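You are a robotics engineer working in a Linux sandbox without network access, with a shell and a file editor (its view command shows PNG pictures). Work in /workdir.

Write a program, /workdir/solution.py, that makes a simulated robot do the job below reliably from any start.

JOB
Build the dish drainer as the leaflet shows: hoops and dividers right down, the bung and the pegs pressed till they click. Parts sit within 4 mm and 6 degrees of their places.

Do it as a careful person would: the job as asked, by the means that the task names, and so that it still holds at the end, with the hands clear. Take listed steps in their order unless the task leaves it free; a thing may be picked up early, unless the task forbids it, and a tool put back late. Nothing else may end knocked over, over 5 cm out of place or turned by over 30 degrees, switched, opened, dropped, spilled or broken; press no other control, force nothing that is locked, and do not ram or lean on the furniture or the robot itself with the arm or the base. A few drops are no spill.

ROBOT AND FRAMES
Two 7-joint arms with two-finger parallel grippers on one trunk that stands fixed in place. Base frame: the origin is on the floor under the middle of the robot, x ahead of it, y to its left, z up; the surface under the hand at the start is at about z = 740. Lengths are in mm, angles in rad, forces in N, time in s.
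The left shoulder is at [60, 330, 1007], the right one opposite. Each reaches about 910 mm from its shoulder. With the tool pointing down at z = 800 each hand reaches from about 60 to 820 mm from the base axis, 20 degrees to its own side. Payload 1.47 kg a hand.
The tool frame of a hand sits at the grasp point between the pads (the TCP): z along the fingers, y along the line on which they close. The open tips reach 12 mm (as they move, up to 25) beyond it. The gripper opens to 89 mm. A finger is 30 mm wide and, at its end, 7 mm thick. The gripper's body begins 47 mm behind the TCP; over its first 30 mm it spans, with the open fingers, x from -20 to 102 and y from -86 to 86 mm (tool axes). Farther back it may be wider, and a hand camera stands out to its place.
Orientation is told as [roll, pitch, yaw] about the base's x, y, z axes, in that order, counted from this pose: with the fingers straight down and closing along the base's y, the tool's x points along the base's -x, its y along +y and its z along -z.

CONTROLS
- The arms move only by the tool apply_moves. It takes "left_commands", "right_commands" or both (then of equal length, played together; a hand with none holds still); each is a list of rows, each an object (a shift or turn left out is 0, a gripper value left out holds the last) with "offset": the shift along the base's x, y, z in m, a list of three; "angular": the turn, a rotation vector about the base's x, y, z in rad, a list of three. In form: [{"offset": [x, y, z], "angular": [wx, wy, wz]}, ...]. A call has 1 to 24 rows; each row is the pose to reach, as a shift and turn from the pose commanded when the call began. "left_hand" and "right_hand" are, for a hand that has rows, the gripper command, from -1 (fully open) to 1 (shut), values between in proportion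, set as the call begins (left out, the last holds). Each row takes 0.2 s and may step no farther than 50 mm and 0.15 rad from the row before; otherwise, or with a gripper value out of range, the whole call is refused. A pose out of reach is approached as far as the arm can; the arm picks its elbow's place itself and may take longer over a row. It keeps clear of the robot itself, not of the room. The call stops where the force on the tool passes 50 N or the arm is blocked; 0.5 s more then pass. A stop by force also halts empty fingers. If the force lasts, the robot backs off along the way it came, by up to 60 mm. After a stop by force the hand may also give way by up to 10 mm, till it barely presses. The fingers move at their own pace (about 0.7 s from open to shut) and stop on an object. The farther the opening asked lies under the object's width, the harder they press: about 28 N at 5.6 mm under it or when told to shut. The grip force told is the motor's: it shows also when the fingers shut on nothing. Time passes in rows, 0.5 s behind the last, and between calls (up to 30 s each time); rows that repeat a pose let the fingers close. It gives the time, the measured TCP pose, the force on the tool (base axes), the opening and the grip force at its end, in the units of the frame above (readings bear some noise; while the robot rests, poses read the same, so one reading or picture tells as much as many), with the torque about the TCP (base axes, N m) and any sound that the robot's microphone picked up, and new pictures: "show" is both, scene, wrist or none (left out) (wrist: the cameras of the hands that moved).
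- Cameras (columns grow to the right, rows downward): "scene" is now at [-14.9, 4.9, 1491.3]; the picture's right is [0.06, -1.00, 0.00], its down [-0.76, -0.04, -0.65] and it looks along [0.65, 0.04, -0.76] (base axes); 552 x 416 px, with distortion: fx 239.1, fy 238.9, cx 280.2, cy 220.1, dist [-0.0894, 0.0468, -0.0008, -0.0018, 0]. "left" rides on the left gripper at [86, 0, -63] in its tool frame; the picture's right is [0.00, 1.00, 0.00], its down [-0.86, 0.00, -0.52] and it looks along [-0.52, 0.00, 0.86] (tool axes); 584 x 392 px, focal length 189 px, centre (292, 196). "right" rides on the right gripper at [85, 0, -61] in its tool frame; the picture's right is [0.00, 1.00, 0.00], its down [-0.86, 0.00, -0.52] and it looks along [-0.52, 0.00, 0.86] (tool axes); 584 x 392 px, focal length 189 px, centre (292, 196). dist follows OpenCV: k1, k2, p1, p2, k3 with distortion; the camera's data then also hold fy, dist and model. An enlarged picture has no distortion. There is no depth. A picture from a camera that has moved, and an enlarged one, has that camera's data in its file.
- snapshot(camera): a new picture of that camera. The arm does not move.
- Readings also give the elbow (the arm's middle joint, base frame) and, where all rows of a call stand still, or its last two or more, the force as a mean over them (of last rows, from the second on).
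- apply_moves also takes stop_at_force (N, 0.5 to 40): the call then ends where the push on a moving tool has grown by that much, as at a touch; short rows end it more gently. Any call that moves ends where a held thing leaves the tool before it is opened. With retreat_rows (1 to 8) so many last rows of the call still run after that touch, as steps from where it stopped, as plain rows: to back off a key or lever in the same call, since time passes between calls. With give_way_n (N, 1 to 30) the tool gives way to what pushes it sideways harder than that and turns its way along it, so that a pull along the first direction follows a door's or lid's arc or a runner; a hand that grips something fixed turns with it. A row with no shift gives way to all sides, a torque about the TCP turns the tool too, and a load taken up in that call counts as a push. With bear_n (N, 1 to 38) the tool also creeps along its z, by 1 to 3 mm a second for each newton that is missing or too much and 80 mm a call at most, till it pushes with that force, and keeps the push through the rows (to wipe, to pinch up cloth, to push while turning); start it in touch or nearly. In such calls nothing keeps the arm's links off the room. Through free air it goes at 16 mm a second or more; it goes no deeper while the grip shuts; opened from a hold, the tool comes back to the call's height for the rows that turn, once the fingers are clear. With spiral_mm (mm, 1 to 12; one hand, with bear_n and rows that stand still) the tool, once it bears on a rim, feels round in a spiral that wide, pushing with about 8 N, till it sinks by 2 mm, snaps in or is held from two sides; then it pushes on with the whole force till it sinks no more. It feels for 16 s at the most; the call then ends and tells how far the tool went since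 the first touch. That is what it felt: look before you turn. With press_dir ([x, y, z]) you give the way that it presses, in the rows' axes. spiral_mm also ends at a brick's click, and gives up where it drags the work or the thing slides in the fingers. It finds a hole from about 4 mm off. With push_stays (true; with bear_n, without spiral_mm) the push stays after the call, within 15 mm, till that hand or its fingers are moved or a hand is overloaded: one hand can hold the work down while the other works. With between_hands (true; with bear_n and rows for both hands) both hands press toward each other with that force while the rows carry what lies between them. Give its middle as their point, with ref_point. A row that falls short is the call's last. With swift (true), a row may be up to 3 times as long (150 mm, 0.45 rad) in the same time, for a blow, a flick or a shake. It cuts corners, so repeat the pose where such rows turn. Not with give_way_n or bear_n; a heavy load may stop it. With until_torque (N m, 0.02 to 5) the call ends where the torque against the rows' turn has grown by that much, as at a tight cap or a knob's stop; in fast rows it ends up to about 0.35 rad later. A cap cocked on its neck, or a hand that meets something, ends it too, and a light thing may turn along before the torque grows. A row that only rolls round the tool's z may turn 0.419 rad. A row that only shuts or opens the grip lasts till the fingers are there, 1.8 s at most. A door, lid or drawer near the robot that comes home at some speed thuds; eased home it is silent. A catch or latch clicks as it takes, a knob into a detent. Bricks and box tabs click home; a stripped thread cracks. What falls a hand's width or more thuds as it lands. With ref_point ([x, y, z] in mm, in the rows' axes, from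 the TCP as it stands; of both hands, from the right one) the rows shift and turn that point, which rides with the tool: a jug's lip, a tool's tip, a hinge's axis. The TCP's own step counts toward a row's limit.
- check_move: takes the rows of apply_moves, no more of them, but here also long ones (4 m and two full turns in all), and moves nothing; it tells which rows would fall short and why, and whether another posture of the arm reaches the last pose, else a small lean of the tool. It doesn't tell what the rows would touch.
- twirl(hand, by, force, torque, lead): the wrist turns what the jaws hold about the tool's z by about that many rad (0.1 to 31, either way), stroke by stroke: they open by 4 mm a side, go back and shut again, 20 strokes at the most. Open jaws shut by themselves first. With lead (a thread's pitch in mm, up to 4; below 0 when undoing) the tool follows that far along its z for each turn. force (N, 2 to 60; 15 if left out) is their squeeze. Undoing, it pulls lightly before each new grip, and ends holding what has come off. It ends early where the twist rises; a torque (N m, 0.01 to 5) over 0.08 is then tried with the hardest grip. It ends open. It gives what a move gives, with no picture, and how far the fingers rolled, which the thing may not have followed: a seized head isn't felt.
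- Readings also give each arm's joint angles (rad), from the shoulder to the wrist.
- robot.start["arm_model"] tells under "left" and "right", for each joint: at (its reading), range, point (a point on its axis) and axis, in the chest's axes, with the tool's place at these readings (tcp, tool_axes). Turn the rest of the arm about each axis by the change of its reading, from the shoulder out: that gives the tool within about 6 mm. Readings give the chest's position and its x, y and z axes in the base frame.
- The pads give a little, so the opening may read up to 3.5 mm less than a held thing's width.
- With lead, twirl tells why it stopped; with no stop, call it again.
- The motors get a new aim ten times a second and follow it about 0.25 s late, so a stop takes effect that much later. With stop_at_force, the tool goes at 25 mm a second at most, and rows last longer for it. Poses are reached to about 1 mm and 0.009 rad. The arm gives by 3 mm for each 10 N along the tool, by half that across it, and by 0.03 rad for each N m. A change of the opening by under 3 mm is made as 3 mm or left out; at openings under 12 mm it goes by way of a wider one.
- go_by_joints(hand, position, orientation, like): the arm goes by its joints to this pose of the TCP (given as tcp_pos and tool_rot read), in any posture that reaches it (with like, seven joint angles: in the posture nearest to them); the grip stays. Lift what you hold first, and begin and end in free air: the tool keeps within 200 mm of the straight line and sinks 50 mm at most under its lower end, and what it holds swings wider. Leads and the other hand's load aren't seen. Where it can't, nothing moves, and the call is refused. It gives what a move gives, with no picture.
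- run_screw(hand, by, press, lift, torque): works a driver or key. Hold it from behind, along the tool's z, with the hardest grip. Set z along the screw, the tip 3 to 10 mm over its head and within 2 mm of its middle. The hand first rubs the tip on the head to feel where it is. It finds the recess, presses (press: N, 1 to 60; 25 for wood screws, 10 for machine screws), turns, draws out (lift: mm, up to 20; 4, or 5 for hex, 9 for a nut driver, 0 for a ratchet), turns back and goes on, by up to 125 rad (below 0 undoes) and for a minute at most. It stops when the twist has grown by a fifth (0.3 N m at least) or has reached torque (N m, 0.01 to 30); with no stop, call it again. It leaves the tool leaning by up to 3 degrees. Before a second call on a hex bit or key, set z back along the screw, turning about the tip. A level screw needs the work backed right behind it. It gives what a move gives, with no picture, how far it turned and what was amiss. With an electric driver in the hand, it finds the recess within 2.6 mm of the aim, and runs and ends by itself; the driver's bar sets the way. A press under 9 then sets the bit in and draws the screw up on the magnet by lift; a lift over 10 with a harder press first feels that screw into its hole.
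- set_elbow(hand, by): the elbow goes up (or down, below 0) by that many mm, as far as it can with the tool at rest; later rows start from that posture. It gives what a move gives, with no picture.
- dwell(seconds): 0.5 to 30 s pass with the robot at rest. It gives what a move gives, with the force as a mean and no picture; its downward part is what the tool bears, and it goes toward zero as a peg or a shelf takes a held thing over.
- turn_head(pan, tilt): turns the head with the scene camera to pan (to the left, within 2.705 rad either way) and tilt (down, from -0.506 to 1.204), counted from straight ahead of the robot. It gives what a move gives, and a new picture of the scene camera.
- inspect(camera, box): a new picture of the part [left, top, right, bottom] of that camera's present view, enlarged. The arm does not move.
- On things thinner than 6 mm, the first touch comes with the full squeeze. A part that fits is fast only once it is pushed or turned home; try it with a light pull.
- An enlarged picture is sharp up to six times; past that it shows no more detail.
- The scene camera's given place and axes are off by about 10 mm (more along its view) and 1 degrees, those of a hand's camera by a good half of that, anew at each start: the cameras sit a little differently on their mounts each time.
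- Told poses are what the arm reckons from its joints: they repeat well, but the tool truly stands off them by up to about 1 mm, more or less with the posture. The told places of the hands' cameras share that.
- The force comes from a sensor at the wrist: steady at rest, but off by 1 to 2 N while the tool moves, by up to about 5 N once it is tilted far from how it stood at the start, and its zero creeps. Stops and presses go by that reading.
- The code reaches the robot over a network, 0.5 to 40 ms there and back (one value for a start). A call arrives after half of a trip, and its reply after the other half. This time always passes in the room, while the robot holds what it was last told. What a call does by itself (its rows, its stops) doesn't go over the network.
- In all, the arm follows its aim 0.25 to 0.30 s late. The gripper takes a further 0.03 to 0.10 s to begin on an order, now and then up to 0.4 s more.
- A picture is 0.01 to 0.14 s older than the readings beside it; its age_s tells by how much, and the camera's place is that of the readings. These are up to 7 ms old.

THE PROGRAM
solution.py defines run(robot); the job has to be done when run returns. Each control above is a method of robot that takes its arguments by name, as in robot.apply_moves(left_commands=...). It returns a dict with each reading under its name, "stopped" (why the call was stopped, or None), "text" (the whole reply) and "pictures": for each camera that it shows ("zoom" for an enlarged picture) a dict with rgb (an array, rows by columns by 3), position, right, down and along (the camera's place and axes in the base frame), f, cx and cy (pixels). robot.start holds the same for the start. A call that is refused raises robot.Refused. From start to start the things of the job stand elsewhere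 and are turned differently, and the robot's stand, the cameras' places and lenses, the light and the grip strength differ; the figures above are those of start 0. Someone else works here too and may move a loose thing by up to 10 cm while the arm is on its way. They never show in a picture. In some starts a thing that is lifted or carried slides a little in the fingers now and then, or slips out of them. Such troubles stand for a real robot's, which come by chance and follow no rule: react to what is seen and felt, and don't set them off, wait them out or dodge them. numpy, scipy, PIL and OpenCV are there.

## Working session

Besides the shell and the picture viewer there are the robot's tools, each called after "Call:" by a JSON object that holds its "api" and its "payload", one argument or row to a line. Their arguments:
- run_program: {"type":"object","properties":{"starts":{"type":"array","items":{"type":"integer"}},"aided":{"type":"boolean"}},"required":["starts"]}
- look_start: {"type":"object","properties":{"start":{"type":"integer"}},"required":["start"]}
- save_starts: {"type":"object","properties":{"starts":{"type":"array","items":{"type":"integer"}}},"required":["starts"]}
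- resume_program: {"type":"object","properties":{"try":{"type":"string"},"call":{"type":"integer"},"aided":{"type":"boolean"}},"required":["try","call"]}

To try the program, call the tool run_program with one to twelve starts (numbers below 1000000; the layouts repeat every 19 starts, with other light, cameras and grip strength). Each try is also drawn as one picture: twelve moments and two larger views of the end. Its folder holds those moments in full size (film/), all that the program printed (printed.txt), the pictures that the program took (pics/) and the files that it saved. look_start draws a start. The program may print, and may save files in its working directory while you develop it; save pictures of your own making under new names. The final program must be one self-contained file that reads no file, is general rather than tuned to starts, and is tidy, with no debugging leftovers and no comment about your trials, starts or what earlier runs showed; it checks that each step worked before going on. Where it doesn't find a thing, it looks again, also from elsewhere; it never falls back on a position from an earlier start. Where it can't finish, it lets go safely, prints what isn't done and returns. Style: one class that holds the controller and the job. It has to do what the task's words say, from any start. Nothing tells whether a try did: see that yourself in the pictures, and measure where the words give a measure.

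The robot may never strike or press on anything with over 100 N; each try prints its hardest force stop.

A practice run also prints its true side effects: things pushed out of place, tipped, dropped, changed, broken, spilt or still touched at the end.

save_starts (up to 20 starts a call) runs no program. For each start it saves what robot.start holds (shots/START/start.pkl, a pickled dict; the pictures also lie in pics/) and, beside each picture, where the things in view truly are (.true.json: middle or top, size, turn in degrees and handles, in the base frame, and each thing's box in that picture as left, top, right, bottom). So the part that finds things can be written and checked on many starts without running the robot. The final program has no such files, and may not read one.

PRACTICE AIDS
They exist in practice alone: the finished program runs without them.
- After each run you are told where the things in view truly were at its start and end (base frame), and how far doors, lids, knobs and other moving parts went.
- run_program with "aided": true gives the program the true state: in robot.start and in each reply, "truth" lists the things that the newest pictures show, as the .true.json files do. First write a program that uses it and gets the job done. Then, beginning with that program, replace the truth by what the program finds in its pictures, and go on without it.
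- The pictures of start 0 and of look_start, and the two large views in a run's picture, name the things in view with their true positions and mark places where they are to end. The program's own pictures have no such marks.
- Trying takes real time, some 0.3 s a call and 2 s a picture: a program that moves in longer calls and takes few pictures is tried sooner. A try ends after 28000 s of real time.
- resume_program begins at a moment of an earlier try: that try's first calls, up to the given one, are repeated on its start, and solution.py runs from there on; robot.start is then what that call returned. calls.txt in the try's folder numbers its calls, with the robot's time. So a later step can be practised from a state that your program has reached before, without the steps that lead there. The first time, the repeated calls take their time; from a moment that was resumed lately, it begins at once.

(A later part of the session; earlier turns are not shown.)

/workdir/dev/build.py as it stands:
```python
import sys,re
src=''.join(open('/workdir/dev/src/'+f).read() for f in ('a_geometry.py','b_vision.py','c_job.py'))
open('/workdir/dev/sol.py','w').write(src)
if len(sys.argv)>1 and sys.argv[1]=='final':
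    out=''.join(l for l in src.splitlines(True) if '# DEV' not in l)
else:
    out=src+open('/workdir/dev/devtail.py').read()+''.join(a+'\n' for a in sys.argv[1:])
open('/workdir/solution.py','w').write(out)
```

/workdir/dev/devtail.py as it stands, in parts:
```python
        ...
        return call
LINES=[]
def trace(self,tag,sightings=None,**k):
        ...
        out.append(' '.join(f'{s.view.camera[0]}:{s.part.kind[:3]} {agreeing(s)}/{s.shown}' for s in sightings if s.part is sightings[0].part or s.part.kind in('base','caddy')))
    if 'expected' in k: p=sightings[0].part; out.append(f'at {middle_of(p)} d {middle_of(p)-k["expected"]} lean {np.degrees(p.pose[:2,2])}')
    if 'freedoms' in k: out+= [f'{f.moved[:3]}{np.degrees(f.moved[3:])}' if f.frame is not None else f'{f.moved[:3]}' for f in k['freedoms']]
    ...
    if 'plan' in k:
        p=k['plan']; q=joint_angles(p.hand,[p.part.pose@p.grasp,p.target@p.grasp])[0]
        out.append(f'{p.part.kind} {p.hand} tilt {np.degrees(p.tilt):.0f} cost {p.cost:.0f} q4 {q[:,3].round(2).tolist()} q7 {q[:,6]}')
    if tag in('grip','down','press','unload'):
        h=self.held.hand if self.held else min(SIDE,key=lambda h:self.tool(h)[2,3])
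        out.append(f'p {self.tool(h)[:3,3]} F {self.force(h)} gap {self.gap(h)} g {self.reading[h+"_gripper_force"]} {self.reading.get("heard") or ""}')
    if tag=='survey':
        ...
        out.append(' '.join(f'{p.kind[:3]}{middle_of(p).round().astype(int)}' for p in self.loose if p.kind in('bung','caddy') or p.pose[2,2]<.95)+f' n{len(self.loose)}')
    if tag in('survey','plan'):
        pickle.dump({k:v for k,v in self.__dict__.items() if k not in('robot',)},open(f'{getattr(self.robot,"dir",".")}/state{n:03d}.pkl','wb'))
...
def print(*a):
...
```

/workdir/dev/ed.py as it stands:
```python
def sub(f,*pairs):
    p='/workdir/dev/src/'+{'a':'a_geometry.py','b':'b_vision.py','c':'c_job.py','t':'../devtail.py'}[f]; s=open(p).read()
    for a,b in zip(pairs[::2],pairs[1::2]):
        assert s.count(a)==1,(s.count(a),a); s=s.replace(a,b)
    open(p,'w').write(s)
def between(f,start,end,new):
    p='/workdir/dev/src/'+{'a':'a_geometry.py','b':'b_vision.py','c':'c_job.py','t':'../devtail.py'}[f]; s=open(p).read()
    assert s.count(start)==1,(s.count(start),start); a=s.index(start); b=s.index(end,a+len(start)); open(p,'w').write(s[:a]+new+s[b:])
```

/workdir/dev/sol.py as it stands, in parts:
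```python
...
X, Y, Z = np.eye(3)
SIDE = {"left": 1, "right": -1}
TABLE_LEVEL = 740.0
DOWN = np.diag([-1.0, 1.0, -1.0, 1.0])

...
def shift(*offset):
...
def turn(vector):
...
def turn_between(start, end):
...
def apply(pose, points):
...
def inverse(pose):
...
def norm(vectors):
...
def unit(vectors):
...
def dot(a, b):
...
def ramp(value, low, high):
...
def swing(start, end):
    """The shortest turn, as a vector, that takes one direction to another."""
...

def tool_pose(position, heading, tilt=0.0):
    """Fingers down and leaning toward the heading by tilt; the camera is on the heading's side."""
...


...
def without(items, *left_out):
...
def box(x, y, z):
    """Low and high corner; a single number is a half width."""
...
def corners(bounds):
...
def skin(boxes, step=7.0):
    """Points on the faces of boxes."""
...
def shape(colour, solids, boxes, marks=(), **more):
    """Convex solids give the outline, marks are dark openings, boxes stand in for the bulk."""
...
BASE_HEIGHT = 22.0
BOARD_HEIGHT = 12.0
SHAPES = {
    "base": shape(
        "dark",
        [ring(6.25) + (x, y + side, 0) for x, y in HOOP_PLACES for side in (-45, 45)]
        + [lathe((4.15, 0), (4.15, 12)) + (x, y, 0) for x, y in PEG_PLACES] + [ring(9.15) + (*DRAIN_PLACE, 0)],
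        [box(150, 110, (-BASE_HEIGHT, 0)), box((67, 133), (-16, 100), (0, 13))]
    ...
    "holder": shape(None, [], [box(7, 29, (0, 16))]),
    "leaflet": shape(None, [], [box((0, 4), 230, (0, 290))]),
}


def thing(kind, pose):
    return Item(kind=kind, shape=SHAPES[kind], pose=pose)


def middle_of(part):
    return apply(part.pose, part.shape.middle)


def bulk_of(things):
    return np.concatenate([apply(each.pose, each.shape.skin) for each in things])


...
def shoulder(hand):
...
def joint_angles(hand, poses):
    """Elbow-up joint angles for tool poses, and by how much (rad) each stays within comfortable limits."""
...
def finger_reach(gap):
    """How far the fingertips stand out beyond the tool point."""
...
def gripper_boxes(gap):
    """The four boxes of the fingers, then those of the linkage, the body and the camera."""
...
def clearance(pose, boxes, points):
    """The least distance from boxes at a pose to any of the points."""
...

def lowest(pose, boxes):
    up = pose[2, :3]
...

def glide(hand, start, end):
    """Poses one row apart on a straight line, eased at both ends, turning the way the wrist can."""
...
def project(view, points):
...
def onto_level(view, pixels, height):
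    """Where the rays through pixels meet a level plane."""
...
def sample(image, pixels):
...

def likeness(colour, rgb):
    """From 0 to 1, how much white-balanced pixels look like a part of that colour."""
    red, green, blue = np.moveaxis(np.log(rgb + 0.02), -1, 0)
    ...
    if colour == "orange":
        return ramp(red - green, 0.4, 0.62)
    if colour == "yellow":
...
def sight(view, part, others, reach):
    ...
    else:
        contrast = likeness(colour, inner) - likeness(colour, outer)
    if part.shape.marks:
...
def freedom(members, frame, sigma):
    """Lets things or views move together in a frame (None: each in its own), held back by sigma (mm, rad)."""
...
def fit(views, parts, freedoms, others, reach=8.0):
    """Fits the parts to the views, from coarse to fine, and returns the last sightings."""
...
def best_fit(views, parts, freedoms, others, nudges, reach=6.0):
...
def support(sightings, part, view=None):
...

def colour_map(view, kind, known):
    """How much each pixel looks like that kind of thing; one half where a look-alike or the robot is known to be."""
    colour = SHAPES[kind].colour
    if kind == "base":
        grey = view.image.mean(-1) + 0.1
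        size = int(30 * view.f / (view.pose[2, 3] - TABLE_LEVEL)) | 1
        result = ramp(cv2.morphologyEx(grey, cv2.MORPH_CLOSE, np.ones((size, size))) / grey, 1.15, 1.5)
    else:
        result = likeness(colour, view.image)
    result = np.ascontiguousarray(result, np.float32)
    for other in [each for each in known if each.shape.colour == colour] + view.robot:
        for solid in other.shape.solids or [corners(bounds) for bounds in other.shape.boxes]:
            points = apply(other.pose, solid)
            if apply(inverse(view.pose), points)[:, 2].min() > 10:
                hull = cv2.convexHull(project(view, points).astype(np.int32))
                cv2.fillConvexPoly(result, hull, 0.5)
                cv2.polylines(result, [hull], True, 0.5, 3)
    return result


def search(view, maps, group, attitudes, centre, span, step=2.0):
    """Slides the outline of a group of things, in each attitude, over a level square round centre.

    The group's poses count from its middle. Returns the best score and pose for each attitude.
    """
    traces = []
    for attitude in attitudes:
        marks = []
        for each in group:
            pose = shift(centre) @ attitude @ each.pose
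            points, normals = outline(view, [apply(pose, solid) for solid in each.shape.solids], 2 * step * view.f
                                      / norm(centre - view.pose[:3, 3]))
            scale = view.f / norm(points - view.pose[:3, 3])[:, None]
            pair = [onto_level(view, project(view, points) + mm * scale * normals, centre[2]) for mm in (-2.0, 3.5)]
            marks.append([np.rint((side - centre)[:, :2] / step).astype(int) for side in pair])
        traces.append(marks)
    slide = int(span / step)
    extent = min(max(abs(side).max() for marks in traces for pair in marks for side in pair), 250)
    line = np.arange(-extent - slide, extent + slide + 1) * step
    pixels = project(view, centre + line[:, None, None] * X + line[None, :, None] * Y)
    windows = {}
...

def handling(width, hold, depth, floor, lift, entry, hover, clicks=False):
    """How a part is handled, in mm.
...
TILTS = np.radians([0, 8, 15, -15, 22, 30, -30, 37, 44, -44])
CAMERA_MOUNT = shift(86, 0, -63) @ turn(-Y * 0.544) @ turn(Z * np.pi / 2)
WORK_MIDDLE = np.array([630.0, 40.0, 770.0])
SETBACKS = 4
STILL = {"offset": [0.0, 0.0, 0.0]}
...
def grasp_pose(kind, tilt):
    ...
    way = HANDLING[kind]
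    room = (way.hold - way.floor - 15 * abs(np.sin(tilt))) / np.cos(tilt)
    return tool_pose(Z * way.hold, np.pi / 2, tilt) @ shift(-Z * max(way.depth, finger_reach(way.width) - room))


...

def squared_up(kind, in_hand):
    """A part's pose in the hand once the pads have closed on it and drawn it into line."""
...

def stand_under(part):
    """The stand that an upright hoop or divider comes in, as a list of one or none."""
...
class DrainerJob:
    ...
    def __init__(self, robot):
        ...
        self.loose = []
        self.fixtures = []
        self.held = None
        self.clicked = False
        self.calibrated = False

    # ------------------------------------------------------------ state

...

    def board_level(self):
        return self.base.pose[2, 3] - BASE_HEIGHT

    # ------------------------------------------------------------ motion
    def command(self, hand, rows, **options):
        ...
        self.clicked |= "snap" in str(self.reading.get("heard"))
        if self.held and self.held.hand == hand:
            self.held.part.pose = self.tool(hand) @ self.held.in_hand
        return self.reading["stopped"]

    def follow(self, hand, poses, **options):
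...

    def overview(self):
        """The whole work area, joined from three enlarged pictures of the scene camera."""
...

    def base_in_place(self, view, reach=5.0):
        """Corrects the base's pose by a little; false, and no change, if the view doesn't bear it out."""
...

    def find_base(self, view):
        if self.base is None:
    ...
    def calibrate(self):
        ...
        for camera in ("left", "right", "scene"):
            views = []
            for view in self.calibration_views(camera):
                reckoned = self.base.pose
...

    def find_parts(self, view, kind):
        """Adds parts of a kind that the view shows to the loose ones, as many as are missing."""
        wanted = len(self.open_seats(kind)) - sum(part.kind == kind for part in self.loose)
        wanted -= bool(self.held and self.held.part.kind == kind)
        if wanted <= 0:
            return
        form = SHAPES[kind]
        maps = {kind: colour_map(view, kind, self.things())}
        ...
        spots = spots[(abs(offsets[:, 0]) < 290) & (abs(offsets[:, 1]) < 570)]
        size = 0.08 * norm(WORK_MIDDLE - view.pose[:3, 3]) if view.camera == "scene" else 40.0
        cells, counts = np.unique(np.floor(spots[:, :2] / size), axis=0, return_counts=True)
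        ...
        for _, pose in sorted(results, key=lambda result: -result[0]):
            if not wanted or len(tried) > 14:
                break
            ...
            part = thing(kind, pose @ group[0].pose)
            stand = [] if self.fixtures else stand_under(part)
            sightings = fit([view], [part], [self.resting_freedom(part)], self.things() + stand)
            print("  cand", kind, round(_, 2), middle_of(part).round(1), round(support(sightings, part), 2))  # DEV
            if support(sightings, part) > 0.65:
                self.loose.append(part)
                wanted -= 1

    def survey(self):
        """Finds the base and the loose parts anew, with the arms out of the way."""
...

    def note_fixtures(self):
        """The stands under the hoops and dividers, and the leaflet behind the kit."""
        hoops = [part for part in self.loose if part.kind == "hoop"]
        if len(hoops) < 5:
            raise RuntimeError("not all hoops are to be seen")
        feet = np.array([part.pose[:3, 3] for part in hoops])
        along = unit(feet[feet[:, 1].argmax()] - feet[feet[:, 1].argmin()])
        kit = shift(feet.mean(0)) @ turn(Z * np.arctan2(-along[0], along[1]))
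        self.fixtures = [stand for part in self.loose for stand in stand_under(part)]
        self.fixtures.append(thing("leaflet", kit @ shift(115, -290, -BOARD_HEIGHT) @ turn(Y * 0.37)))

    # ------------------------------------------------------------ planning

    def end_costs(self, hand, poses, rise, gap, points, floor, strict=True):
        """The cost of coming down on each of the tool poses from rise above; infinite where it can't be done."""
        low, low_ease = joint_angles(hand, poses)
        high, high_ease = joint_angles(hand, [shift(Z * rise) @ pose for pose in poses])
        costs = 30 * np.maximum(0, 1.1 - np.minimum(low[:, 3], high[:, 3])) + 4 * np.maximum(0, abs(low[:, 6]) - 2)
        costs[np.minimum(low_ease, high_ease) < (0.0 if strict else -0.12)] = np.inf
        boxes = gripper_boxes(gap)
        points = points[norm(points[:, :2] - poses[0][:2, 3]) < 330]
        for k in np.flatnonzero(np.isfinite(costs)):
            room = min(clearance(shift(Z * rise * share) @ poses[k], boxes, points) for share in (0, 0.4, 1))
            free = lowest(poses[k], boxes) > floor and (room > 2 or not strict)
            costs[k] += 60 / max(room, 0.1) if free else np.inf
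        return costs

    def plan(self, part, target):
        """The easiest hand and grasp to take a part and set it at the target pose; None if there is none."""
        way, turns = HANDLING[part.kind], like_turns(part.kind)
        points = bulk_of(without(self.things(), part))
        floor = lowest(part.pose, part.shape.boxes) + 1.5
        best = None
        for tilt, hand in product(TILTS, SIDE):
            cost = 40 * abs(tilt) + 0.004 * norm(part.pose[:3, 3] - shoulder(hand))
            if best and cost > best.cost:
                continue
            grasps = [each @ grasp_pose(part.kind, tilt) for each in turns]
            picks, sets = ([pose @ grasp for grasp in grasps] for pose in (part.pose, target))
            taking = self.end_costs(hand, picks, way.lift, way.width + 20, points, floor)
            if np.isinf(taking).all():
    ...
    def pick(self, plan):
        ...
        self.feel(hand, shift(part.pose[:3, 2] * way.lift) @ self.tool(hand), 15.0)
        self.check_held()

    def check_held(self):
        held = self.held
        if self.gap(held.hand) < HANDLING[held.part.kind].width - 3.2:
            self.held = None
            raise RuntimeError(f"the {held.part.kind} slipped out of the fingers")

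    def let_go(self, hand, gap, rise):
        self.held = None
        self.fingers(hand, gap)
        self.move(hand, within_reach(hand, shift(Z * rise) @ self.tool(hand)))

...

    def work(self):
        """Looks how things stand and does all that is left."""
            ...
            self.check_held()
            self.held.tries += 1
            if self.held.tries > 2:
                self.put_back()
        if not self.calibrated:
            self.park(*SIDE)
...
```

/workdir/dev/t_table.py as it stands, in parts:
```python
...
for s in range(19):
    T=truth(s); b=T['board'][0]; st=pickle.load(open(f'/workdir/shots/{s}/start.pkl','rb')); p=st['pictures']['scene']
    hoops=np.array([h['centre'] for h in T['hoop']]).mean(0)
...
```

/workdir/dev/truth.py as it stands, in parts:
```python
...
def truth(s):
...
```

View /tmp/m.png

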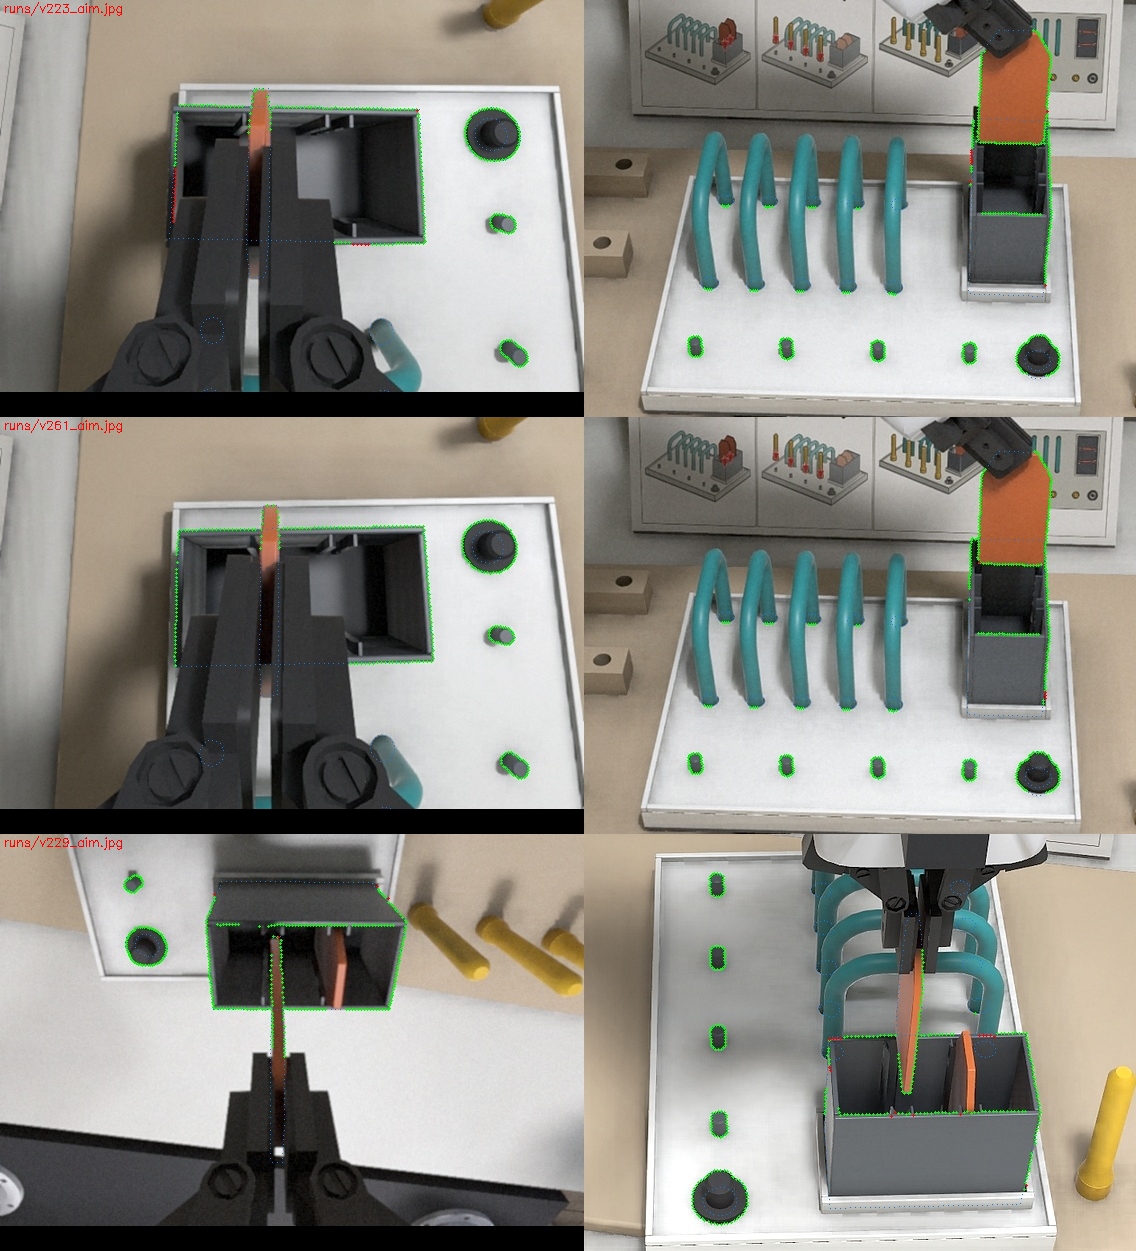

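```bash
cd /workdir/dev && cat ../shots/11/pics/*.true.json | grep -o '"name": "[^"]*"' | sort | uniq -c; sed -i "s/T=truth(s); b=T\['board'\]\[0\];/T=truth(s)\n    if 'board' not in T: continue\n    b=T['board'][0];/" t_table.py; python3 t_table.py | tail -7
```

```text
      6 "name": "caddy divider"
      3 "name": "drain bung"
      3 "name": "drainer base"
      3 "name": "flatware caddy"
     12 "name": "glass peg"
     15 "name": "plate hoop"
12 [605.0, -31.0] -90.0 [840.0, 330.0, 36.0] [ 68. 291.  62.] [-31.  -5.  29.]
13 [586.0, 68.0] -91.0 [840.0, 330.0, 36.0] [ 72. 290.  62.] [ 8. -2. 29.]
14 [590.0, -52.0] -92.0 [840.0, 330.0, 36.0] [ 72. 291.  62.] [-10.   1.  29.]
15 [592.0, 0.0] -90.0 [840.0, 330.0, 36.0] [ 70. 291.  62.] [-10.   0.  29.]
16 [610.0, 55.0] -90.0 [840.0, 330.0, 36.0] [ 70. 291.  62.] [-35. -10.  29.]
17 [606.0, 171.0] -90.0 [840.0, 330.0, 36.0] [ 72. 291.  62.] [-10.   0.  29.]
18 [612.0, 55.0] -90.0 [840.0, 330.0, 36.0] [ 70. 291.  62.] [-36. -40.  29.]
```

View /tmp/m.png

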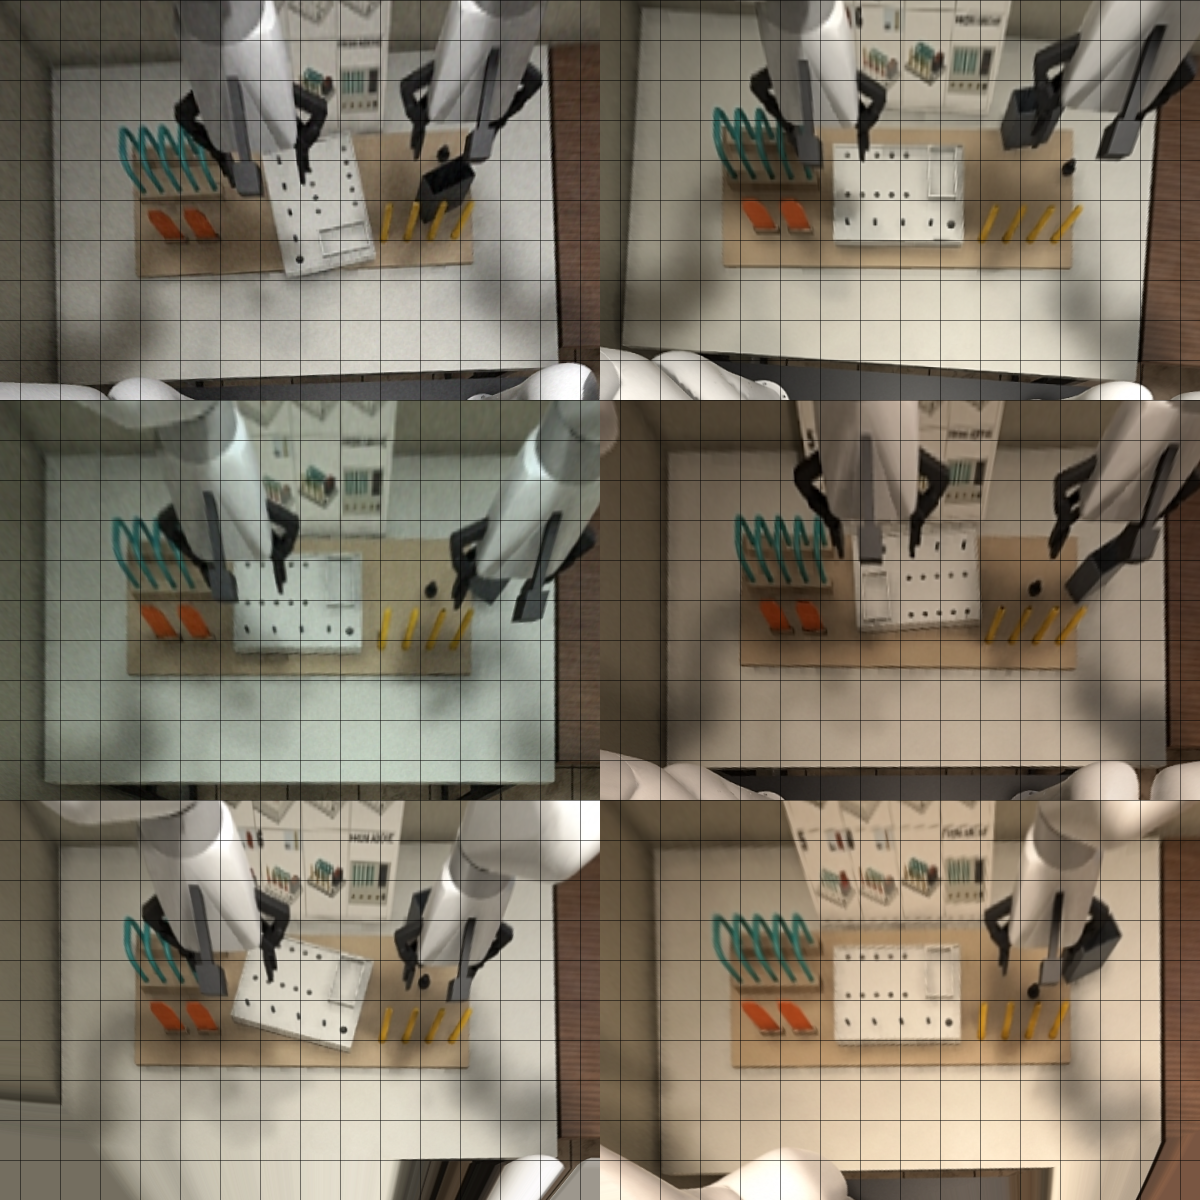

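```bash
cd /workdir/dev && python3 - <<'EOF'
import numpy as np,sys
sys.path.insert(0,'.')
from truth import truth
exec(open('sol.py').read())
out=[]
for s in range(19):
    T=truth(s)
    if 'board' not in T: continue
    b=T['board'][0]; kit=shift(b['centre'][:2],740)@turn(Z*np.radians(b['yaw']+90))
    out.append(apply(inverse(kit),np.array([p['centre'] for p in T['peg']])).mean(0)[:2].round().tolist())
print(out)
EOF
cat > e5.py <<'EOF'
from ed import *
sub('a','''SIDE = {"left": 1, "right": -1}
''','''SIDE = {"left": 1, "right": -1}
OTHER = {"left": "right", "right": "left"}
''',
'''def tool_pose(position''','''def frame_of(y_axis, z_axis):
    pose = np.eye(4)
    pose[:3, :3] = np.c_[np.cross(y_axis, z_axis), y_axis, z_axis]
    return pose


def slant(pose):
    """How far a tool leans from pointing straight down."""
    return np.arccos(np.clip(-pose[2, 2], -1, 1))


def tool_pose(position''',
'''    "leaflet": shape(None, [], [box((0, 4), 230, (0, 290))]),
}


def thing(kind, pose):
    return Item(kind=kind, shape=SHAPES[kind], pose=pose)
''','''    "leaflet": shape(None, [], [box((0, 4), 230, (0, 290))]),
    "board": shape(None, [], [box(165, 420, (0, BOARD_HEIGHT))]),
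    "table": shape(None, [], [box((-400, 370), 600, (-10, 0))]),
}


def thing(kind, pose, stray=False):
    """A stray part is one that has left the place where the kit had it."""
    return Item(kind=kind, shape=SHAPES[kind], pose=pose, stray=stray)
''',
'''def bulk_of(things):''','''def foot_level(part):
    return apply(part.pose, np.concatenate(part.shape.solids))[:, 2].min()


def bulk_of(things):''',
'''def lowest(pose''','''def room_among(things, points):
    return min(clearance(each.pose, each.shape.boxes, points) for each in things)


def lowest(pose''')

sub('b','''def likeness(colour, rgb):
    """From 0 to 1, how much white-balanced pixels look like a part of that colour."""''','''def likeness(colour, rgb, lenient=False):
    """From 0 to 1, how much white-balanced pixels look like a part of that colour; if lenient, even a pale one."""''',
'''ramp(red - green, 0.4, 0.62)''','''ramp(red - green, 0.1 if lenient else 0.4, 0.62)''',
'''likeness(colour, inner) - likeness(colour, outer)''','''likeness(colour, inner, True) - likeness(colour, outer, True)''')
between('b','''def colour_map(''','''def search(''','''def colour_map(view, kind, known):
    """How much each pixel looks like that kind of thing; one half where a look-alike or the robot is known to be."""
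    colour = SHAPES[kind].colour
    if kind == "base":
        grey = view.image.mean(-1) + 0.1
        size = int(30 * view.f / (view.pose[2, 3] - TABLE_LEVEL)) | 1
        result = ramp(cv2.morphologyEx(grey, cv2.MORPH_CLOSE, np.ones((size, size))) / grey, 1.15, 1.5)
    else:
        result = likeness(colour, view.image)
    result = np.ascontiguousarray(result, np.float32)
    for other in [each for each in known if each.shape.colour == colour or each.kind == "leaflet"] + view.robot:
        for solid in other.shape.solids or [corners(bounds) for bounds in other.shape.boxes]:
            points = apply(other.pose, solid)
            depths = apply(inverse(view.pose), points)[:, 2]
            if depths.min() > 10:
                hull = cv2.convexHull(project(view, points).astype(np.int32))
                cv2.fillConvexPoly(result, hull, 0.5)
                cv2.polylines(result, [hull], True, 0.5, int(np.clip(4 * view.f / depths.mean(), 3, 15)))
    return result


def patches(view, colours, level):
    """Where the patches of a colour map would lie on a level, the largest first."""
    scale = view.f / (view.pose[2, 3] - level)
    solid = cv2.morphologyEx((colours > 0.75).astype(np.uint8), cv2.MORPH_OPEN, np.ones((int(2 * scale) + 1,) * 2))
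    _, _, stats, centres = cv2.connectedComponentsWithStats(solid)
    areas = stats[1:, cv2.CC_STAT_AREA] / scale ** 2
    return onto_level(view, centres[1:], level)[np.argsort(-areas)[:(areas > 25).sum()]]


def likely_poses(views, maps, form, centre, count=6):
    """Unlike poses near centre at which a shape lies on its colour in all views, found by trial and refinement."""
    chance = np.random.default_rng(0)
    pairs = np.concatenate([chance.choice(solid, (int(np.ptp(solid, axis=0).max() * 2), 2)) for solid in form.solids])
    pairs = chance.choice(pairs, 60)
    core = pairs[:, 0] + chance.uniform(0, 1, (60, 1)) * (pairs[:, 1] - pairs[:, 0]) - form.middle
    distances = []
    for view, colours in zip(views, maps):
        shown, possible = (cv2.distanceTransform((colours < level).astype(np.uint8), cv2.DIST_L2, 3)
                           * norm(centre - view.pose[:3, 3]) / view.f for level in (0.6, 0.4))
        distances.append(np.sqrt(1 + np.minimum(shown, possible + 1.5 + shown / 20)).astype(np.float32))

    def costs_of(places, turns):
        points = places[:, None] + core @ Rotation.from_rotvec(turns).as_matrix().transpose(0, 2, 1)
        sunk = np.maximum(TABLE_LEVEL - points[..., 2].min(1), 0)
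        return sum(sample(each, project(view, points)).mean(1) for view, each in zip(views, distances)) + sunk / 10

    places = centre + chance.uniform(-1, 1, (2500, 3)) * (60, 60, 30)
    turns = Rotation.random(2500, chance).as_rotvec()
    costs = costs_of(places, turns)
    for step in np.geomspace(16, 0.4, 110):
        new_places = places + chance.normal(0, step, places.shape)
        nudges = Rotation.from_rotvec(chance.normal(0, step / norm(core).max(), turns.shape))
        new_turns = (nudges * Rotation.from_rotvec(turns)).as_rotvec()
        new_costs = costs_of(new_places, new_turns)
        better = new_costs < costs
        places[better], turns[better], costs[better] = new_places[better], new_turns[better], new_costs[better]
        kept = np.argsort(costs)[:int(0.97 * len(costs))]
        places, turns, costs = places[kept], turns[kept], costs[kept]
    poses = []
    for place, vector in zip(places, turns):
        pose = shift(place) @ turn(vector) @ shift(-form.middle)
        axes = [2] if form.round else [0, 2]
        if not any(norm(apply(other, form.middle) - place) < 6 and dot(abs(other.T[axes]), 0 * other.T[axes] + 1).size
                   and (abs(dot(other.T[axes], pose.T[axes])) > 0.97).all() for other in poses):
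            poses.append(pose)
    return poses[:count]


''')
sub('b','''        if not any(norm(apply(other, form.middle) - place) < 6 and dot(abs(other.T[axes]), 0 * other.T[axes] + 1).size
                   and (abs(dot(other.T[axes], pose.T[axes])) > 0.97).all() for other in poses):''',
'''        if not any(norm(apply(other, form.middle) - place) < 6 and abs(dot(other.T, pose.T)[axes]).min() > 0.97
                   for other in poses):''')
EOF
python3 e5.py
```

```text
[[-98.0, -288.0], [-102.0, -286.0], [-101.0, -286.0], [-100.0, -287.0], [-98.0, -288.0], [-101.0, -286.0], [-100.0, -287.0], [-101.0, -287.0], [-100.0, -288.0], [-100.0, -288.0], [-98.0, -287.0], [-99.0, -288.0], [-101.0, -287.0], [-102.0, -286.0], [-101.0, -287.0], [-100.0, -287.0], [-102.0, -286.0], [-99.0, -288.0]]
```

```bash
cd /workdir/dev && cat > e6.py <<'EOF'
from ed import *
between('c','''def handling(''','''CAMERA_MOUNT = ''','''def pinch(point, width, along=None, across=None, spread=0.0):
    """A place to take a part by: the pads close across it, or else any way round the line along it.

    spread: how far to either side of the point they find a hold on that line.
    """
    return Item(point=np.array(point, float), width=width, along=along, across=across, spread=spread)


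def rod(point, width, along=Z, across=None):
    return pinch(point, width, along, across, 15.0)


def handling(top, depth, floor, lift, engaged, entry, hover, clicks=False):
    """How an upright part is handled, in mm.

    top: its pinch; depth: that pinch's place along the fingers; floor: the height that they must stay above.
    lift: the rise that frees the part from its stand. engaged, entry, hover: heights over its seat at which
    it is safely in, at which it is just clear, and from which the seat can be seen.
    """
    return Item(pinch=top, width=top.width, depth=depth, floor=floor, lift=lift, engaged=engaged, entry=entry,
                hover=hover, clicks=clicks)


HANDLING = {
    "bung": handling(pinch(24 * Z, 16, Z), 12, 15.5, 36, 7.5, 13, 32, clicks=True),
    "hoop": handling(pinch(92.3 * Z, 11.8, Y), 12, 60, 40, 6, 19, 36),
    "caddy": handling(pinch(66 * Z, 54.4, across=X), 10, 40, 45, 6, 16, 26),
    "divider": handling(pinch(88 * Z, 4, across=X), 16, 79, 36, 30, 79, 88),
    "peg": handling(pinch(88 * Z, 14.8, Z), 6, 50, 52, 7.5, 15, 40, clicks=True),
}
# Where a part can be taken when it lies anyhow.
PINCHES = {
    "bung": [pinch(12 * Z, 30, Z)],
    "hoop": [rod((0, y, z), 11.8) for y in (-45, 45) for z in (22, 36, 52)] + [rod(92.3 * Z, 11.8, Y)],
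    "caddy": [pinch((0, y, z), 54.4, across=X) for y, z in ((0, 10), (0, 70), (-42, 30), (42, 30))]
    + [pinch((x, 0, 40), 80, across=Z) for x in (-20, 20)],
    "divider": [rod(z * Z, 47, across=Y) for z in (20, 38, 56)]
    + [pinch((0, y, z), 4, across=X) for y, z in ((0, 4), (0, 92), (-20, 25), (20, 25), (-20, 60), (20, 60))],
    "peg": [rod(z * Z, 14.8) for z in (38, 50, 62, 88)] + [pinch(5 * Z, 19.4, Z)],
}
# What points up when a part rests on a table, the most useful way first.
RESTS = {"bung": [Z, unit(X + 0.65 * Z), unit(X - 0.5 * Z)], "hoop": [X], "caddy": [Z, Y, X], "divider": [X],
         "peg": [Z, X]}
TILTS = np.radians([0, 8, 15, -15, 22, 30, -30, 37, 44, -44])
STEEPEST = np.radians(50)
ATTITUDES = np.array([turn(vector) for vector in Rotation.random(2000, np.random.default_rng(0)).as_rotvec()])
''')
sub('c','SETBACKS = 4','SETBACKS = 12',
'''    room = (way.hold - way.floor - 15 * abs(np.sin(tilt))) / np.cos(tilt)
    return tool_pose(Z * way.hold, np.pi / 2, tilt) @ shift(-Z * max(way.depth, finger_reach(way.width) - room))
''','''    room = (way.pinch.point[2] - way.floor - 15 * abs(np.sin(tilt))) / np.cos(tilt)
    return tool_pose(way.pinch.point, np.pi / 2, tilt) @ shift(-Z * max(way.depth, finger_reach(way.width) - room))


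def approaches(part, hold):
    """Attitudes of the tool, in the part's frame, in which it can come down on a pinch."""
    down = -part.pose[2, :3]
    if hold.across is None:
        level = unit(np.cross(hold.along, down + 1e-3 * X))
        closings = [apply(turn(hold.along * roll), level) for roll in np.arange(-5, 6) * 0.28]
    else:
        closings = [hold.across]
    attitudes = [frame_of(closing, unit(down - closing * (closing @ down))) @ turn(Y * tilt)
                 for closing in closings if abs(closing @ down) < np.sin(STEEPEST)
                 for tilt in np.radians([0, -14, 14, -28, 28, -38, 38, -46, 46])]
    return [attitude for attitude in attitudes if slant(part.pose @ attitude) < STEEPEST]


def grasp_at(hold, attitude, overlap):
    """The tool in the part's frame, so deep that the pads reach overlap (mm) beyond a pinch."""
    askew = abs(attitude[:3, 2] @ hold.along) if hold.spread else 0.0
    bite = (overlap - hold.spread * askew) / max(np.sqrt(1 - askew ** 2), 0.7)
    return shift(hold.point) @ attitude @ shift(Z * (bite - finger_reach(hold.width)))


def reach_costs(hand, poses, rise, margin=0.0):
    """How hard it is for the arm to come down on each of the tool poses from rise above; infinite if it can't."""
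    low, low_ease = joint_angles(hand, poses)
    high, high_ease = joint_angles(hand, [shift(Z * rise) @ pose for pose in poses])
    costs = 30 * np.maximum(0, 1.1 - np.minimum(low[:, 3], high[:, 3])) + 4 * np.maximum(0, abs(low[:, 6]) - 2)
    return np.where(np.minimum(low_ease, high_ease) < margin, np.inf, costs)


def end_costs(hand, poses, rise, gap, points, floor, strict=True):
    """The reach costs, and those of coming close to any of the points or below a floor."""
    costs = reach_costs(hand, poses, rise, 0.0 if strict else -0.12)
    boxes = gripper_boxes(gap)
    points = points[norm(points[:, :2] - poses[0][:2, 3]) < 330]
    for k in np.flatnonzero(np.isfinite(costs)):
        room = min(clearance(shift(Z * rise * share) @ poses[k], boxes, points) for share in (0, 0.4, 1))
        free = lowest(poses[k], boxes) > floor and (room > 2 or not strict)
        costs[k] += 60 / max(room, 0.1) if free else np.inf
    return costs
''')
between('c','''def squared_up(''','''def stand_under(''','''def squared_up(hold, in_hand):
    """A part's pose in the hand once the pads have closed on a pinch and drawn it into line."""
    point = apply(in_hand, hold.point)
    axis = in_hand[:3, :3] @ (hold.along if hold.across is None else hold.across)
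    change = swing(axis, unit(axis * (1, 0, 1)) if hold.across is None else Y * np.sign(axis[1]))
    return shift(point * (1, 0, 1)) @ turn(change) @ shift(-point) @ in_hand


def resting_freedom(part):
    """A part in its stand may lean a little; any other may lie on an edge or on something."""
    if part.kind in ("hoop", "divider", "peg") and not part.stray:
        return freedom([part], part.pose, (8, 8, 0.4, 0.008, 0.04 if part.kind == "hoop" else 0.015, 0.1))
    return freedom([part], shift(middle_of(part)), (8, 8, 1.5 if part.stray else 3, 0.05, 0.05, 0.2))


''')
sub('c','''        self.fixtures = []
        self.held = None
''','''        self.fixtures = []
        self.ground = []
        self.last_seen = {}
        self.failed_grasps = []
        self.held = None
''',
'''    def board_level(self):
        return self.base.pose[2, 3] - BASE_HEIGHT
''','''    def missing(self, kind):
        at_hand = self.loose + ([self.held.part] if self.held else [])
        return len(self.open_seats(kind)) - sum(part.kind == kind for part in at_hand)

    def forget(self, part):
        self.loose = without(self.loose, part)
        self.last_seen[part.kind] = middle_of(part)

    def board_level(self):
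        return self.base.pose[2, 3] - BASE_HEIGHT

    def free_spot(self, *left_out):
        """A place on the bare table between the robot and the board."""
        spots = [apply(self.ground[0].pose, np.array([-270.0, y, 0.0])) for y in range(-300, 301, 30)]
        points = bulk_of(without(self.things(), *left_out))
        return min(spots, key=lambda spot: abs(spot[1]) + 20 * max(0, 95 - norm(points - spot).min()))
''',
'''        if self.held and self.held.hand == hand:
            self.held.part.pose = self.tool(hand) @ self.held.in_hand
        return self.reading["stopped"]
''','''        held = self.held
        if held and held.hand == hand:
            held.part.pose = self.tool(hand) @ held.in_hand
            if self.gap(hand) < held.pinch.width - 3.4:
                self.held = None
                self.forget(held.part)
                raise RuntimeError(f"the {held.part.kind} slipped out of the fingers")
        return self.reading["stopped"]
''')
between('c','''    def base_in_place(''','''    def find_base(''','''    def base_in_place(self, view, reach=5.0, least=40):
        """Corrects the base's pose by a little; false, and no change, unless enough edges bear it out."""
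        riders = [self.base] + self.fitted()
        poses = [each.pose for each in riders]
        sightings = fit([view], self.base_marks(), [self.base_freedom(3.0)], self.things(), reach)
        if sum(map(agreeing, sightings)) >= 0.55 * max(sum(seen.shown for seen in sightings), least):
            return True
        for rider, pose in zip(riders, poses):
            rider.pose = pose
        return False

''')
between('c','''        views = []
        out = unit((self.base.pose''','''    def find_parts(''','''        middle = self.base.pose[:3, 3]
        middle = middle - 40 * unit((middle - shoulder(camera)) * (1, 1, 0))
        views = [self.look_from(camera, middle + 145 * Z, heading, tilt, self.base_points())
                 for heading, tilt in ((-1.7, 0), (0, 0), (1.7, 0), (0, 0.5))]
        self.park(camera)
        return views

    # ------------------------------------------------------------ the loose parts

''')
sub('c','''    def overview(self):''','''    def look_from(self, hand, place, heading, tilt, points):
        """A hand camera's view of points; the heading counts from the way that the arm reaches out."""
        out = place - shoulder(hand)
        self.approach(hand, within_reach(hand, tool_pose(place, np.arctan2(out[1], out[0]) + heading, tilt)))
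        return self.look(hand, points, 10.0)

    def overview(self):''',
'''        """Adds parts of a kind that the view shows to the loose ones, as many as are missing."""
        wanted = len(self.open_seats(kind)) - sum(part.kind == kind for part in self.loose)
        wanted -= bool(self.held and self.held.part.kind == kind)
        if wanted <= 0:
            return
''','''        """Adds the parts of a kind that stand upright on the board to the loose ones."""
''',
'''0.08 * norm(WORK_MIDDLE - view.pose[:3, 3]) if view.camera == "scene" else 40.0''','''0.08 * norm(WORK_MIDDLE - view.pose[:3, 3])''',
'''            if not wanted or len(tried) > 14:''','''            if not self.missing(kind) or len(tried) > 14:''',
'''            stand = [] if self.fixtures else stand_under(part)
            sightings = fit([view], [part], [self.resting_freedom(part)], self.things() + stand)
''','''            sightings = fit([view], [part], [resting_freedom(part)], self.things() + stand_under(part))
''',
'''                self.loose.append(part)
                wanted -= 1
''','''                self.loose.append(part)
''')
between('c','''    def survey(self):''','''    def work(self):''','''    def note_fixtures(self):
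        """The stands under the hoops and dividers, the board, and the leaflet behind it."""
        if self.missing("hoop"):
            raise RuntimeError("not all hoops are to be seen")

        def along(points):
            x, y, _ = points[points[:, 1].argmax()] - points[points[:, 1].argmin()]
            return turn(Z * np.arctan2(-x, y))

        feet = np.array([part.pose[:3, 3] for part in self.loose if part.kind == "hoop"])
        in_line = [part.pose[:3, 3] + 170 * along(feet)[:3, 0] for part in self.loose if part.kind == "peg"]
        board = shift(feet.mean(0)) @ along(np.vstack([feet, *in_line])) @ shift(-70, -291, -BOARD_HEIGHT)
        self.ground = [thing("board", board), thing("table", board)]
        self.fixtures = [stand for part in self.loose for stand in stand_under(part)]
        self.fixtures.append(thing("leaflet", board @ shift(185 * X) @ turn(Y * 0.37)))

    def still_there(self, view, part):
        twin = thing(part.kind, part.pose, part.stray)
        sightings = fit([view], [twin], [resting_freedom(twin)], without(self.things(), part), 5.0)
        return support(sightings, twin) > 0.55 and norm(middle_of(twin) - middle_of(part)) < 8

    def traces_of(self, view, kind):
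        """Places over the table where the view shows a kind's colour and no known thing accounts for it."""
        spots = patches(view, colour_map(view, kind, self.things()), self.board_level() + 20)
        table = self.ground[1]
        local = apply(inverse(table.pose), spots)[:, :2]
        return list(spots[((local > table.shape.boxes[0, 0, :2]) & (local < table.shape.boxes[0, 1, :2])).all(1)])

    def make_out(self, hand, kind, spot):
        """Looks at a spot from four sides, and returns the part that lies there in whatever way, or None."""
        around = spot + corners(box(65, 65, (-20, 40)))
        place = np.r_[spot[:2], self.board_level() + 165]
        views = [self.look_from(hand, place, heading, 0.0, around) for heading in (0.0, -1.9, 1.9)]
        self.park(hand)
        views.append(self.look("scene", around))
        form = SHAPES[kind]
        poses = likely_poses(views, [colour_map(view, kind, self.things()) for view in views], form, spot)
        poses += [pose @ shift(form.middle) @ turn(X * np.pi) @ shift(-form.middle) for pose in poses]
        part = thing(kind, poses[0], stray=True)
        freedoms = [freedom([part], None, (10, 10, 10, 0.3, 0.3, 0.3)),
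                    freedom(views[-1:], None, (2, 2, 2, 1e-4, 1e-4, 1e-4))]
        sightings = best_fit(views, [part], freedoms, self.things(), [pose @ inverse(poses[0]) for pose in poses])
        self.trace("stray", sightings, expected=spot)  # DEV
        return part if support(sightings, part) > 0.55 else None

    def locate(self, overview, kind):
        """Searches for a missing part: where its colour shows, where it was last, and then all over the table."""
        last = self.last_seen.get(kind, WORK_MIDDLE)
        sweep = [apply(self.ground[0].pose, np.array([x, y, 30.0])) for x in (-170, 70) for y in range(-440, 441, 220)]
        spots = sorted(self.traces_of(overview, kind), key=lambda spot: norm(spot - last))[:3] + [last]
        visited, tried = [], []
        for spot in spots + sorted(sweep, key=lambda spot: norm(spot - last)):
            spot = np.r_[spot[:2], self.board_level() + 20]
            if any(norm(spot - other) < 60 for other in visited):
                continue
            visited.append(spot)
            hand = min(SIDE, key=lambda hand: norm(spot - shoulder(hand)))
            self.fingers(hand, 89)
            view = self.look_from(hand, spot + 145 * Z, 0.0, 0.0, spot + corners(box(130, 130, 1)))
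            traces = [each for each in self.traces_of(view, kind) if all(norm(each - other) > 40 for other in tried)]
            tried += traces[:1]
            part = self.make_out(hand, kind, traces[0]) if traces else None
            if part:
                self.loose.append(part)
                return True
        return False

    def survey(self):
        """Finds the base and the loose parts, with the arms out of the way."""
        self.park(*SIDE)
        view = self.overview()
        self.find_base(view)
        if self.fixtures:
            for part in [part for part in self.loose if not self.still_there(view, part)]:
                self.forget(part)
        else:
            self.loose = []
            for kind in ("peg", "divider", "hoop"):
                self.find_parts(view, kind)
            self.note_fixtures()
            for kind in ("caddy", "bung"):
                self.find_parts(view, kind)
        for kind in HANDLING:
            while self.missing(kind) and not self.held:
                if not self.locate(view, kind):
                    break

    # ------------------------------------------------------------ planning

    def shunned(self, poses):
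        """An extra cost for tool poses like those of grasps that have failed."""
        return np.array([sum(50 * (norm((pose - failed)[:3, 3]) < 10 and norm(turn_between(failed, pose)) < 0.25)
                             for failed in self.failed_grasps) for pose in poses])

    def setting_costs(self, hand, part, target, tilt):
        """The tool's poses for setting a part at the target each way round, and their costs."""
        way = HANDLING[part.kind]
        poses = [target @ each @ grasp_pose(part.kind, tilt) for each in like_turns(part.kind)]
        points = bulk_of(without(self.things(), part))
        return poses, end_costs(hand, poses, way.hover, way.width + 11, points, target[2, 3]) + 40 * abs(tilt)

    def plan_direct(self, part, target):
        """The easiest hand and grasp to take an upright part and set it at the target; None if there is none."""
        way, best = HANDLING[part.kind], None
        points = bulk_of(without(self.things(), part))
        gap = way.width + (34 if part.kind == "caddy" else 20)
        for tilt, hand in product(TILTS, SIDE):
            cost = 0.004 * norm(part.pose[:3, 3] - shoulder(hand))
            if part.pose[2, 2] < 0.85 or best and cost + 40 * abs(tilt) > best.cost:
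                continue
            grasps = [each @ grasp_pose(part.kind, tilt) for each in like_turns(part.kind)]
            picks = [part.pose @ grasp for grasp in grasps]
            taking = end_costs(hand, picks, way.lift, way.width + 20, points, foot_level(part) + 1.5)
            taking += self.shunned(picks) + [0 if slant(pose) < STEEPEST + 0.15 else np.inf for pose in picks]
            if np.isinf(taking).all():
                continue
            sets, setting = self.setting_costs(hand, part, target, tilt)
            wrist = [joint_angles(hand, poses)[0][:, 6] for poses in (picks, sets)]
            costs = cost + taking[:, None] + setting + abs(wrist[0][:, None] - wrist[1])
            if costs.min() < (best.cost if best else np.inf):
                best = Item(cost=costs.min(), hand=hand, part=part, pinch=way.pinch, gap=gap, overlap=5.0, up=Z,
                            lift=way.lift, grasp=grasps[costs.min(1).argmin()], then=None)
                best.tilt = tilt  # DEV
        return best

    def takings(self, part):
        """All ways in which a hand can pick up a part that lies anyhow, the best first."""
        near = [each for each in self.things() if norm(middle_of(each) - middle_of(part)) < 420]
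        around, found = without(near, part) + self.ground, []
        for hold in PINCHES[part.kind]:
            gap = min(hold.width + 13, 89)
            fingers = np.r_[skin(gripper_boxes(gap)[:4], 5.0), skin(gripper_boxes(hold.width)[:2], 5.0)]
            body = skin(gripper_boxes(gap)[4:], 10.0)
            for attitude in approaches(part, hold):
                for overlap in (12.0, 7.0, 4.5, 2.0):
                    pose = shift(1.5 * Z) @ part.pose @ grasp_at(hold, attitude, overlap)
                    if room_among(around, apply(pose, fingers)) > 0.5:
                        break
                else:
                    continue
                for grasp in (grasp_at(hold, attitude, overlap) @ turn(Z * angle) for angle in (0, np.pi)):
                    pose = part.pose @ grasp
                    room = min([room_among(around, apply(shift(Z * rise) @ pose, points))
                                for rise, points in ((0, body), (15, fingers), (25, body), (35, fingers), (50, body))]
                               + [clearance(grasp, gripper_boxes(gap)[6:], part.shape.skin)])
                    cost = 40 * slant(pose) + 60 / overlap + 60 / max(room, 0.1) + self.shunned([pose])[0]
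                    found += [Item(cost=cost + reach_costs(hand, [pose], 45)[0], hand=hand, part=part, pinch=hold,
                                   gap=gap, overlap=overlap, up=part.pose[2, :3], lift=45, grasp=grasp)
                              for hand in SIDE if room > 1.5]
        return sorted((each for each in found if np.isfinite(each.cost)), key=lambda each: each.cost)

    def meeting_pose(self, taking, grasp, setting):
        """The part's pose in the air at which the one hand can hand it to the other; None if there is none."""
        middle = shift(self.free_spot(taking.part) + 150 * Z)
        poses = middle @ ATTITUDES @ shift(-taking.part.shape.middle)
        sides = [(taking.hand, taking.grasp, shift(Z * taking.lift) @ taking.part.pose @ taking.grasp),
                 (OTHER[taking.hand], grasp, shift(Z * 100) @ setting)]
        merits = np.zeros(len(poses))
        for hand, local, _ in sides:
            pointing = (poses @ local)[:, :3, 2]
            inward = -SIDE[hand] * pointing[:, 1]
            fit_for_it = (inward > 0.42) & (pointing[:, 2] < -0.1)
            poses, merits = poses[fit_for_it], (merits + np.minimum(inward, 0.65) - pointing[:, 2] / 2)[fit_for_it]
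        for hand, local, _ in sides:
            ease = np.minimum(*(joint_angles(hand, poses @ local @ shift(-Z * back))[1] for back in (0, 140)))
            poses, merits = poses[ease > 0.1], (merits + np.minimum(ease, 0.5))[ease > 0.1]
        points = bulk_of(without(self.things(), taking.part))
        for pose in poses[np.argsort(-merits)[:10]]:
            if all(clearance(pose @ local, gripper_boxes(60), points) > 20
                   and joint_angles(hand, glide(hand, pose @ local, end))[1].min() > -0.05
                   for hand, local, end in sides):
                return pose
        return None

    def plan_handover(self, part, target, takings):
        """One hand picks the part up, and the other takes it over by its top; None if that can't be done."""
        way, options = HANDLING[part.kind], []
        turns = like_turns(part.kind)[::3 if part.shape.round else 1]
        for hand in SIDE:
            settings = [(tilt, *self.setting_costs(OTHER[hand], part, target, tilt)) for tilt in TILTS]
            for taking in [each for each in takings if each.hand == hand][:40]:
                giver = apply(taking.grasp, skin(gripper_boxes(taking.gap), 10.0))
                for (tilt, sets, costs), each in product(settings, turns):
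                    if np.isfinite(costs.min()):
                        grasp = each @ grasp_pose(part.kind, tilt)
                        room = min(clearance(grasp @ shift(-Z * back), gripper_boxes(way.width + 18), giver)
                                   for back in (0, 25))
                        if room > 6:
                            options.append((taking.cost + costs.min() + 200 / room, taking, grasp, sets[costs.argmin()]))
        for cost, taking, grasp, setting in sorted(options, key=lambda option: option[0])[:300]:
            meeting = self.meeting_pose(taking, grasp, setting)
            if meeting is not None:
                return Item(**dict(vars(taking), cost=cost, then=lambda: self.hand_over(meeting, grasp)))
        return None

    def resting_pose(self, hand, part, grasp, gap):
        """The most useful pose in which a part held so can be laid on the bare table, and its cost."""
        solid = np.concatenate(part.shape.solids)
        points, spot = bulk_of(without(self.things(), part)), self.free_spot(part)
        ups = [min((apply(each, rest) for each in like_turns(part.kind)), key=lambda up: up @ grasp[:3, 2])
               for rest in RESTS[part.kind]]
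        for rank, up in enumerate(ups + [-grasp[:3, 2]]):
            attitude = turn(swing(up, Z)) @ shift(-part.shape.middle)
            place = shift(spot - Z * apply(attitude, solid)[:, 2].min())
            poses = [place @ turn(Z * angle) @ attitude for angle in np.arange(24) * np.pi / 12]
            if slant(poses[0] @ grasp) < STEEPEST + 0.1:
                floor = spot[2] - 4 if rank < len(ups) else -np.inf
                costs = end_costs(hand, [pose @ grasp for pose in poses], 45, gap, points, floor)
                costs += [norm(turn_between(part.pose, pose)) for pose in poses]
                if np.isfinite(costs.min()):
                    return poses[costs.argmin()], costs.min() + 200 * rank
        return None, np.inf

    def plan_move(self, takings):
        """A hand picks the part up and lays it where, and as, it is easier to get at."""
        plans = [Item(**dict(vars(taking), then=self.lay_down)) for taking in takings[:150]]
        for plan in plans:
            plan.cost += self.resting_pose(plan.hand, plan.part, plan.grasp, plan.gap)[1]
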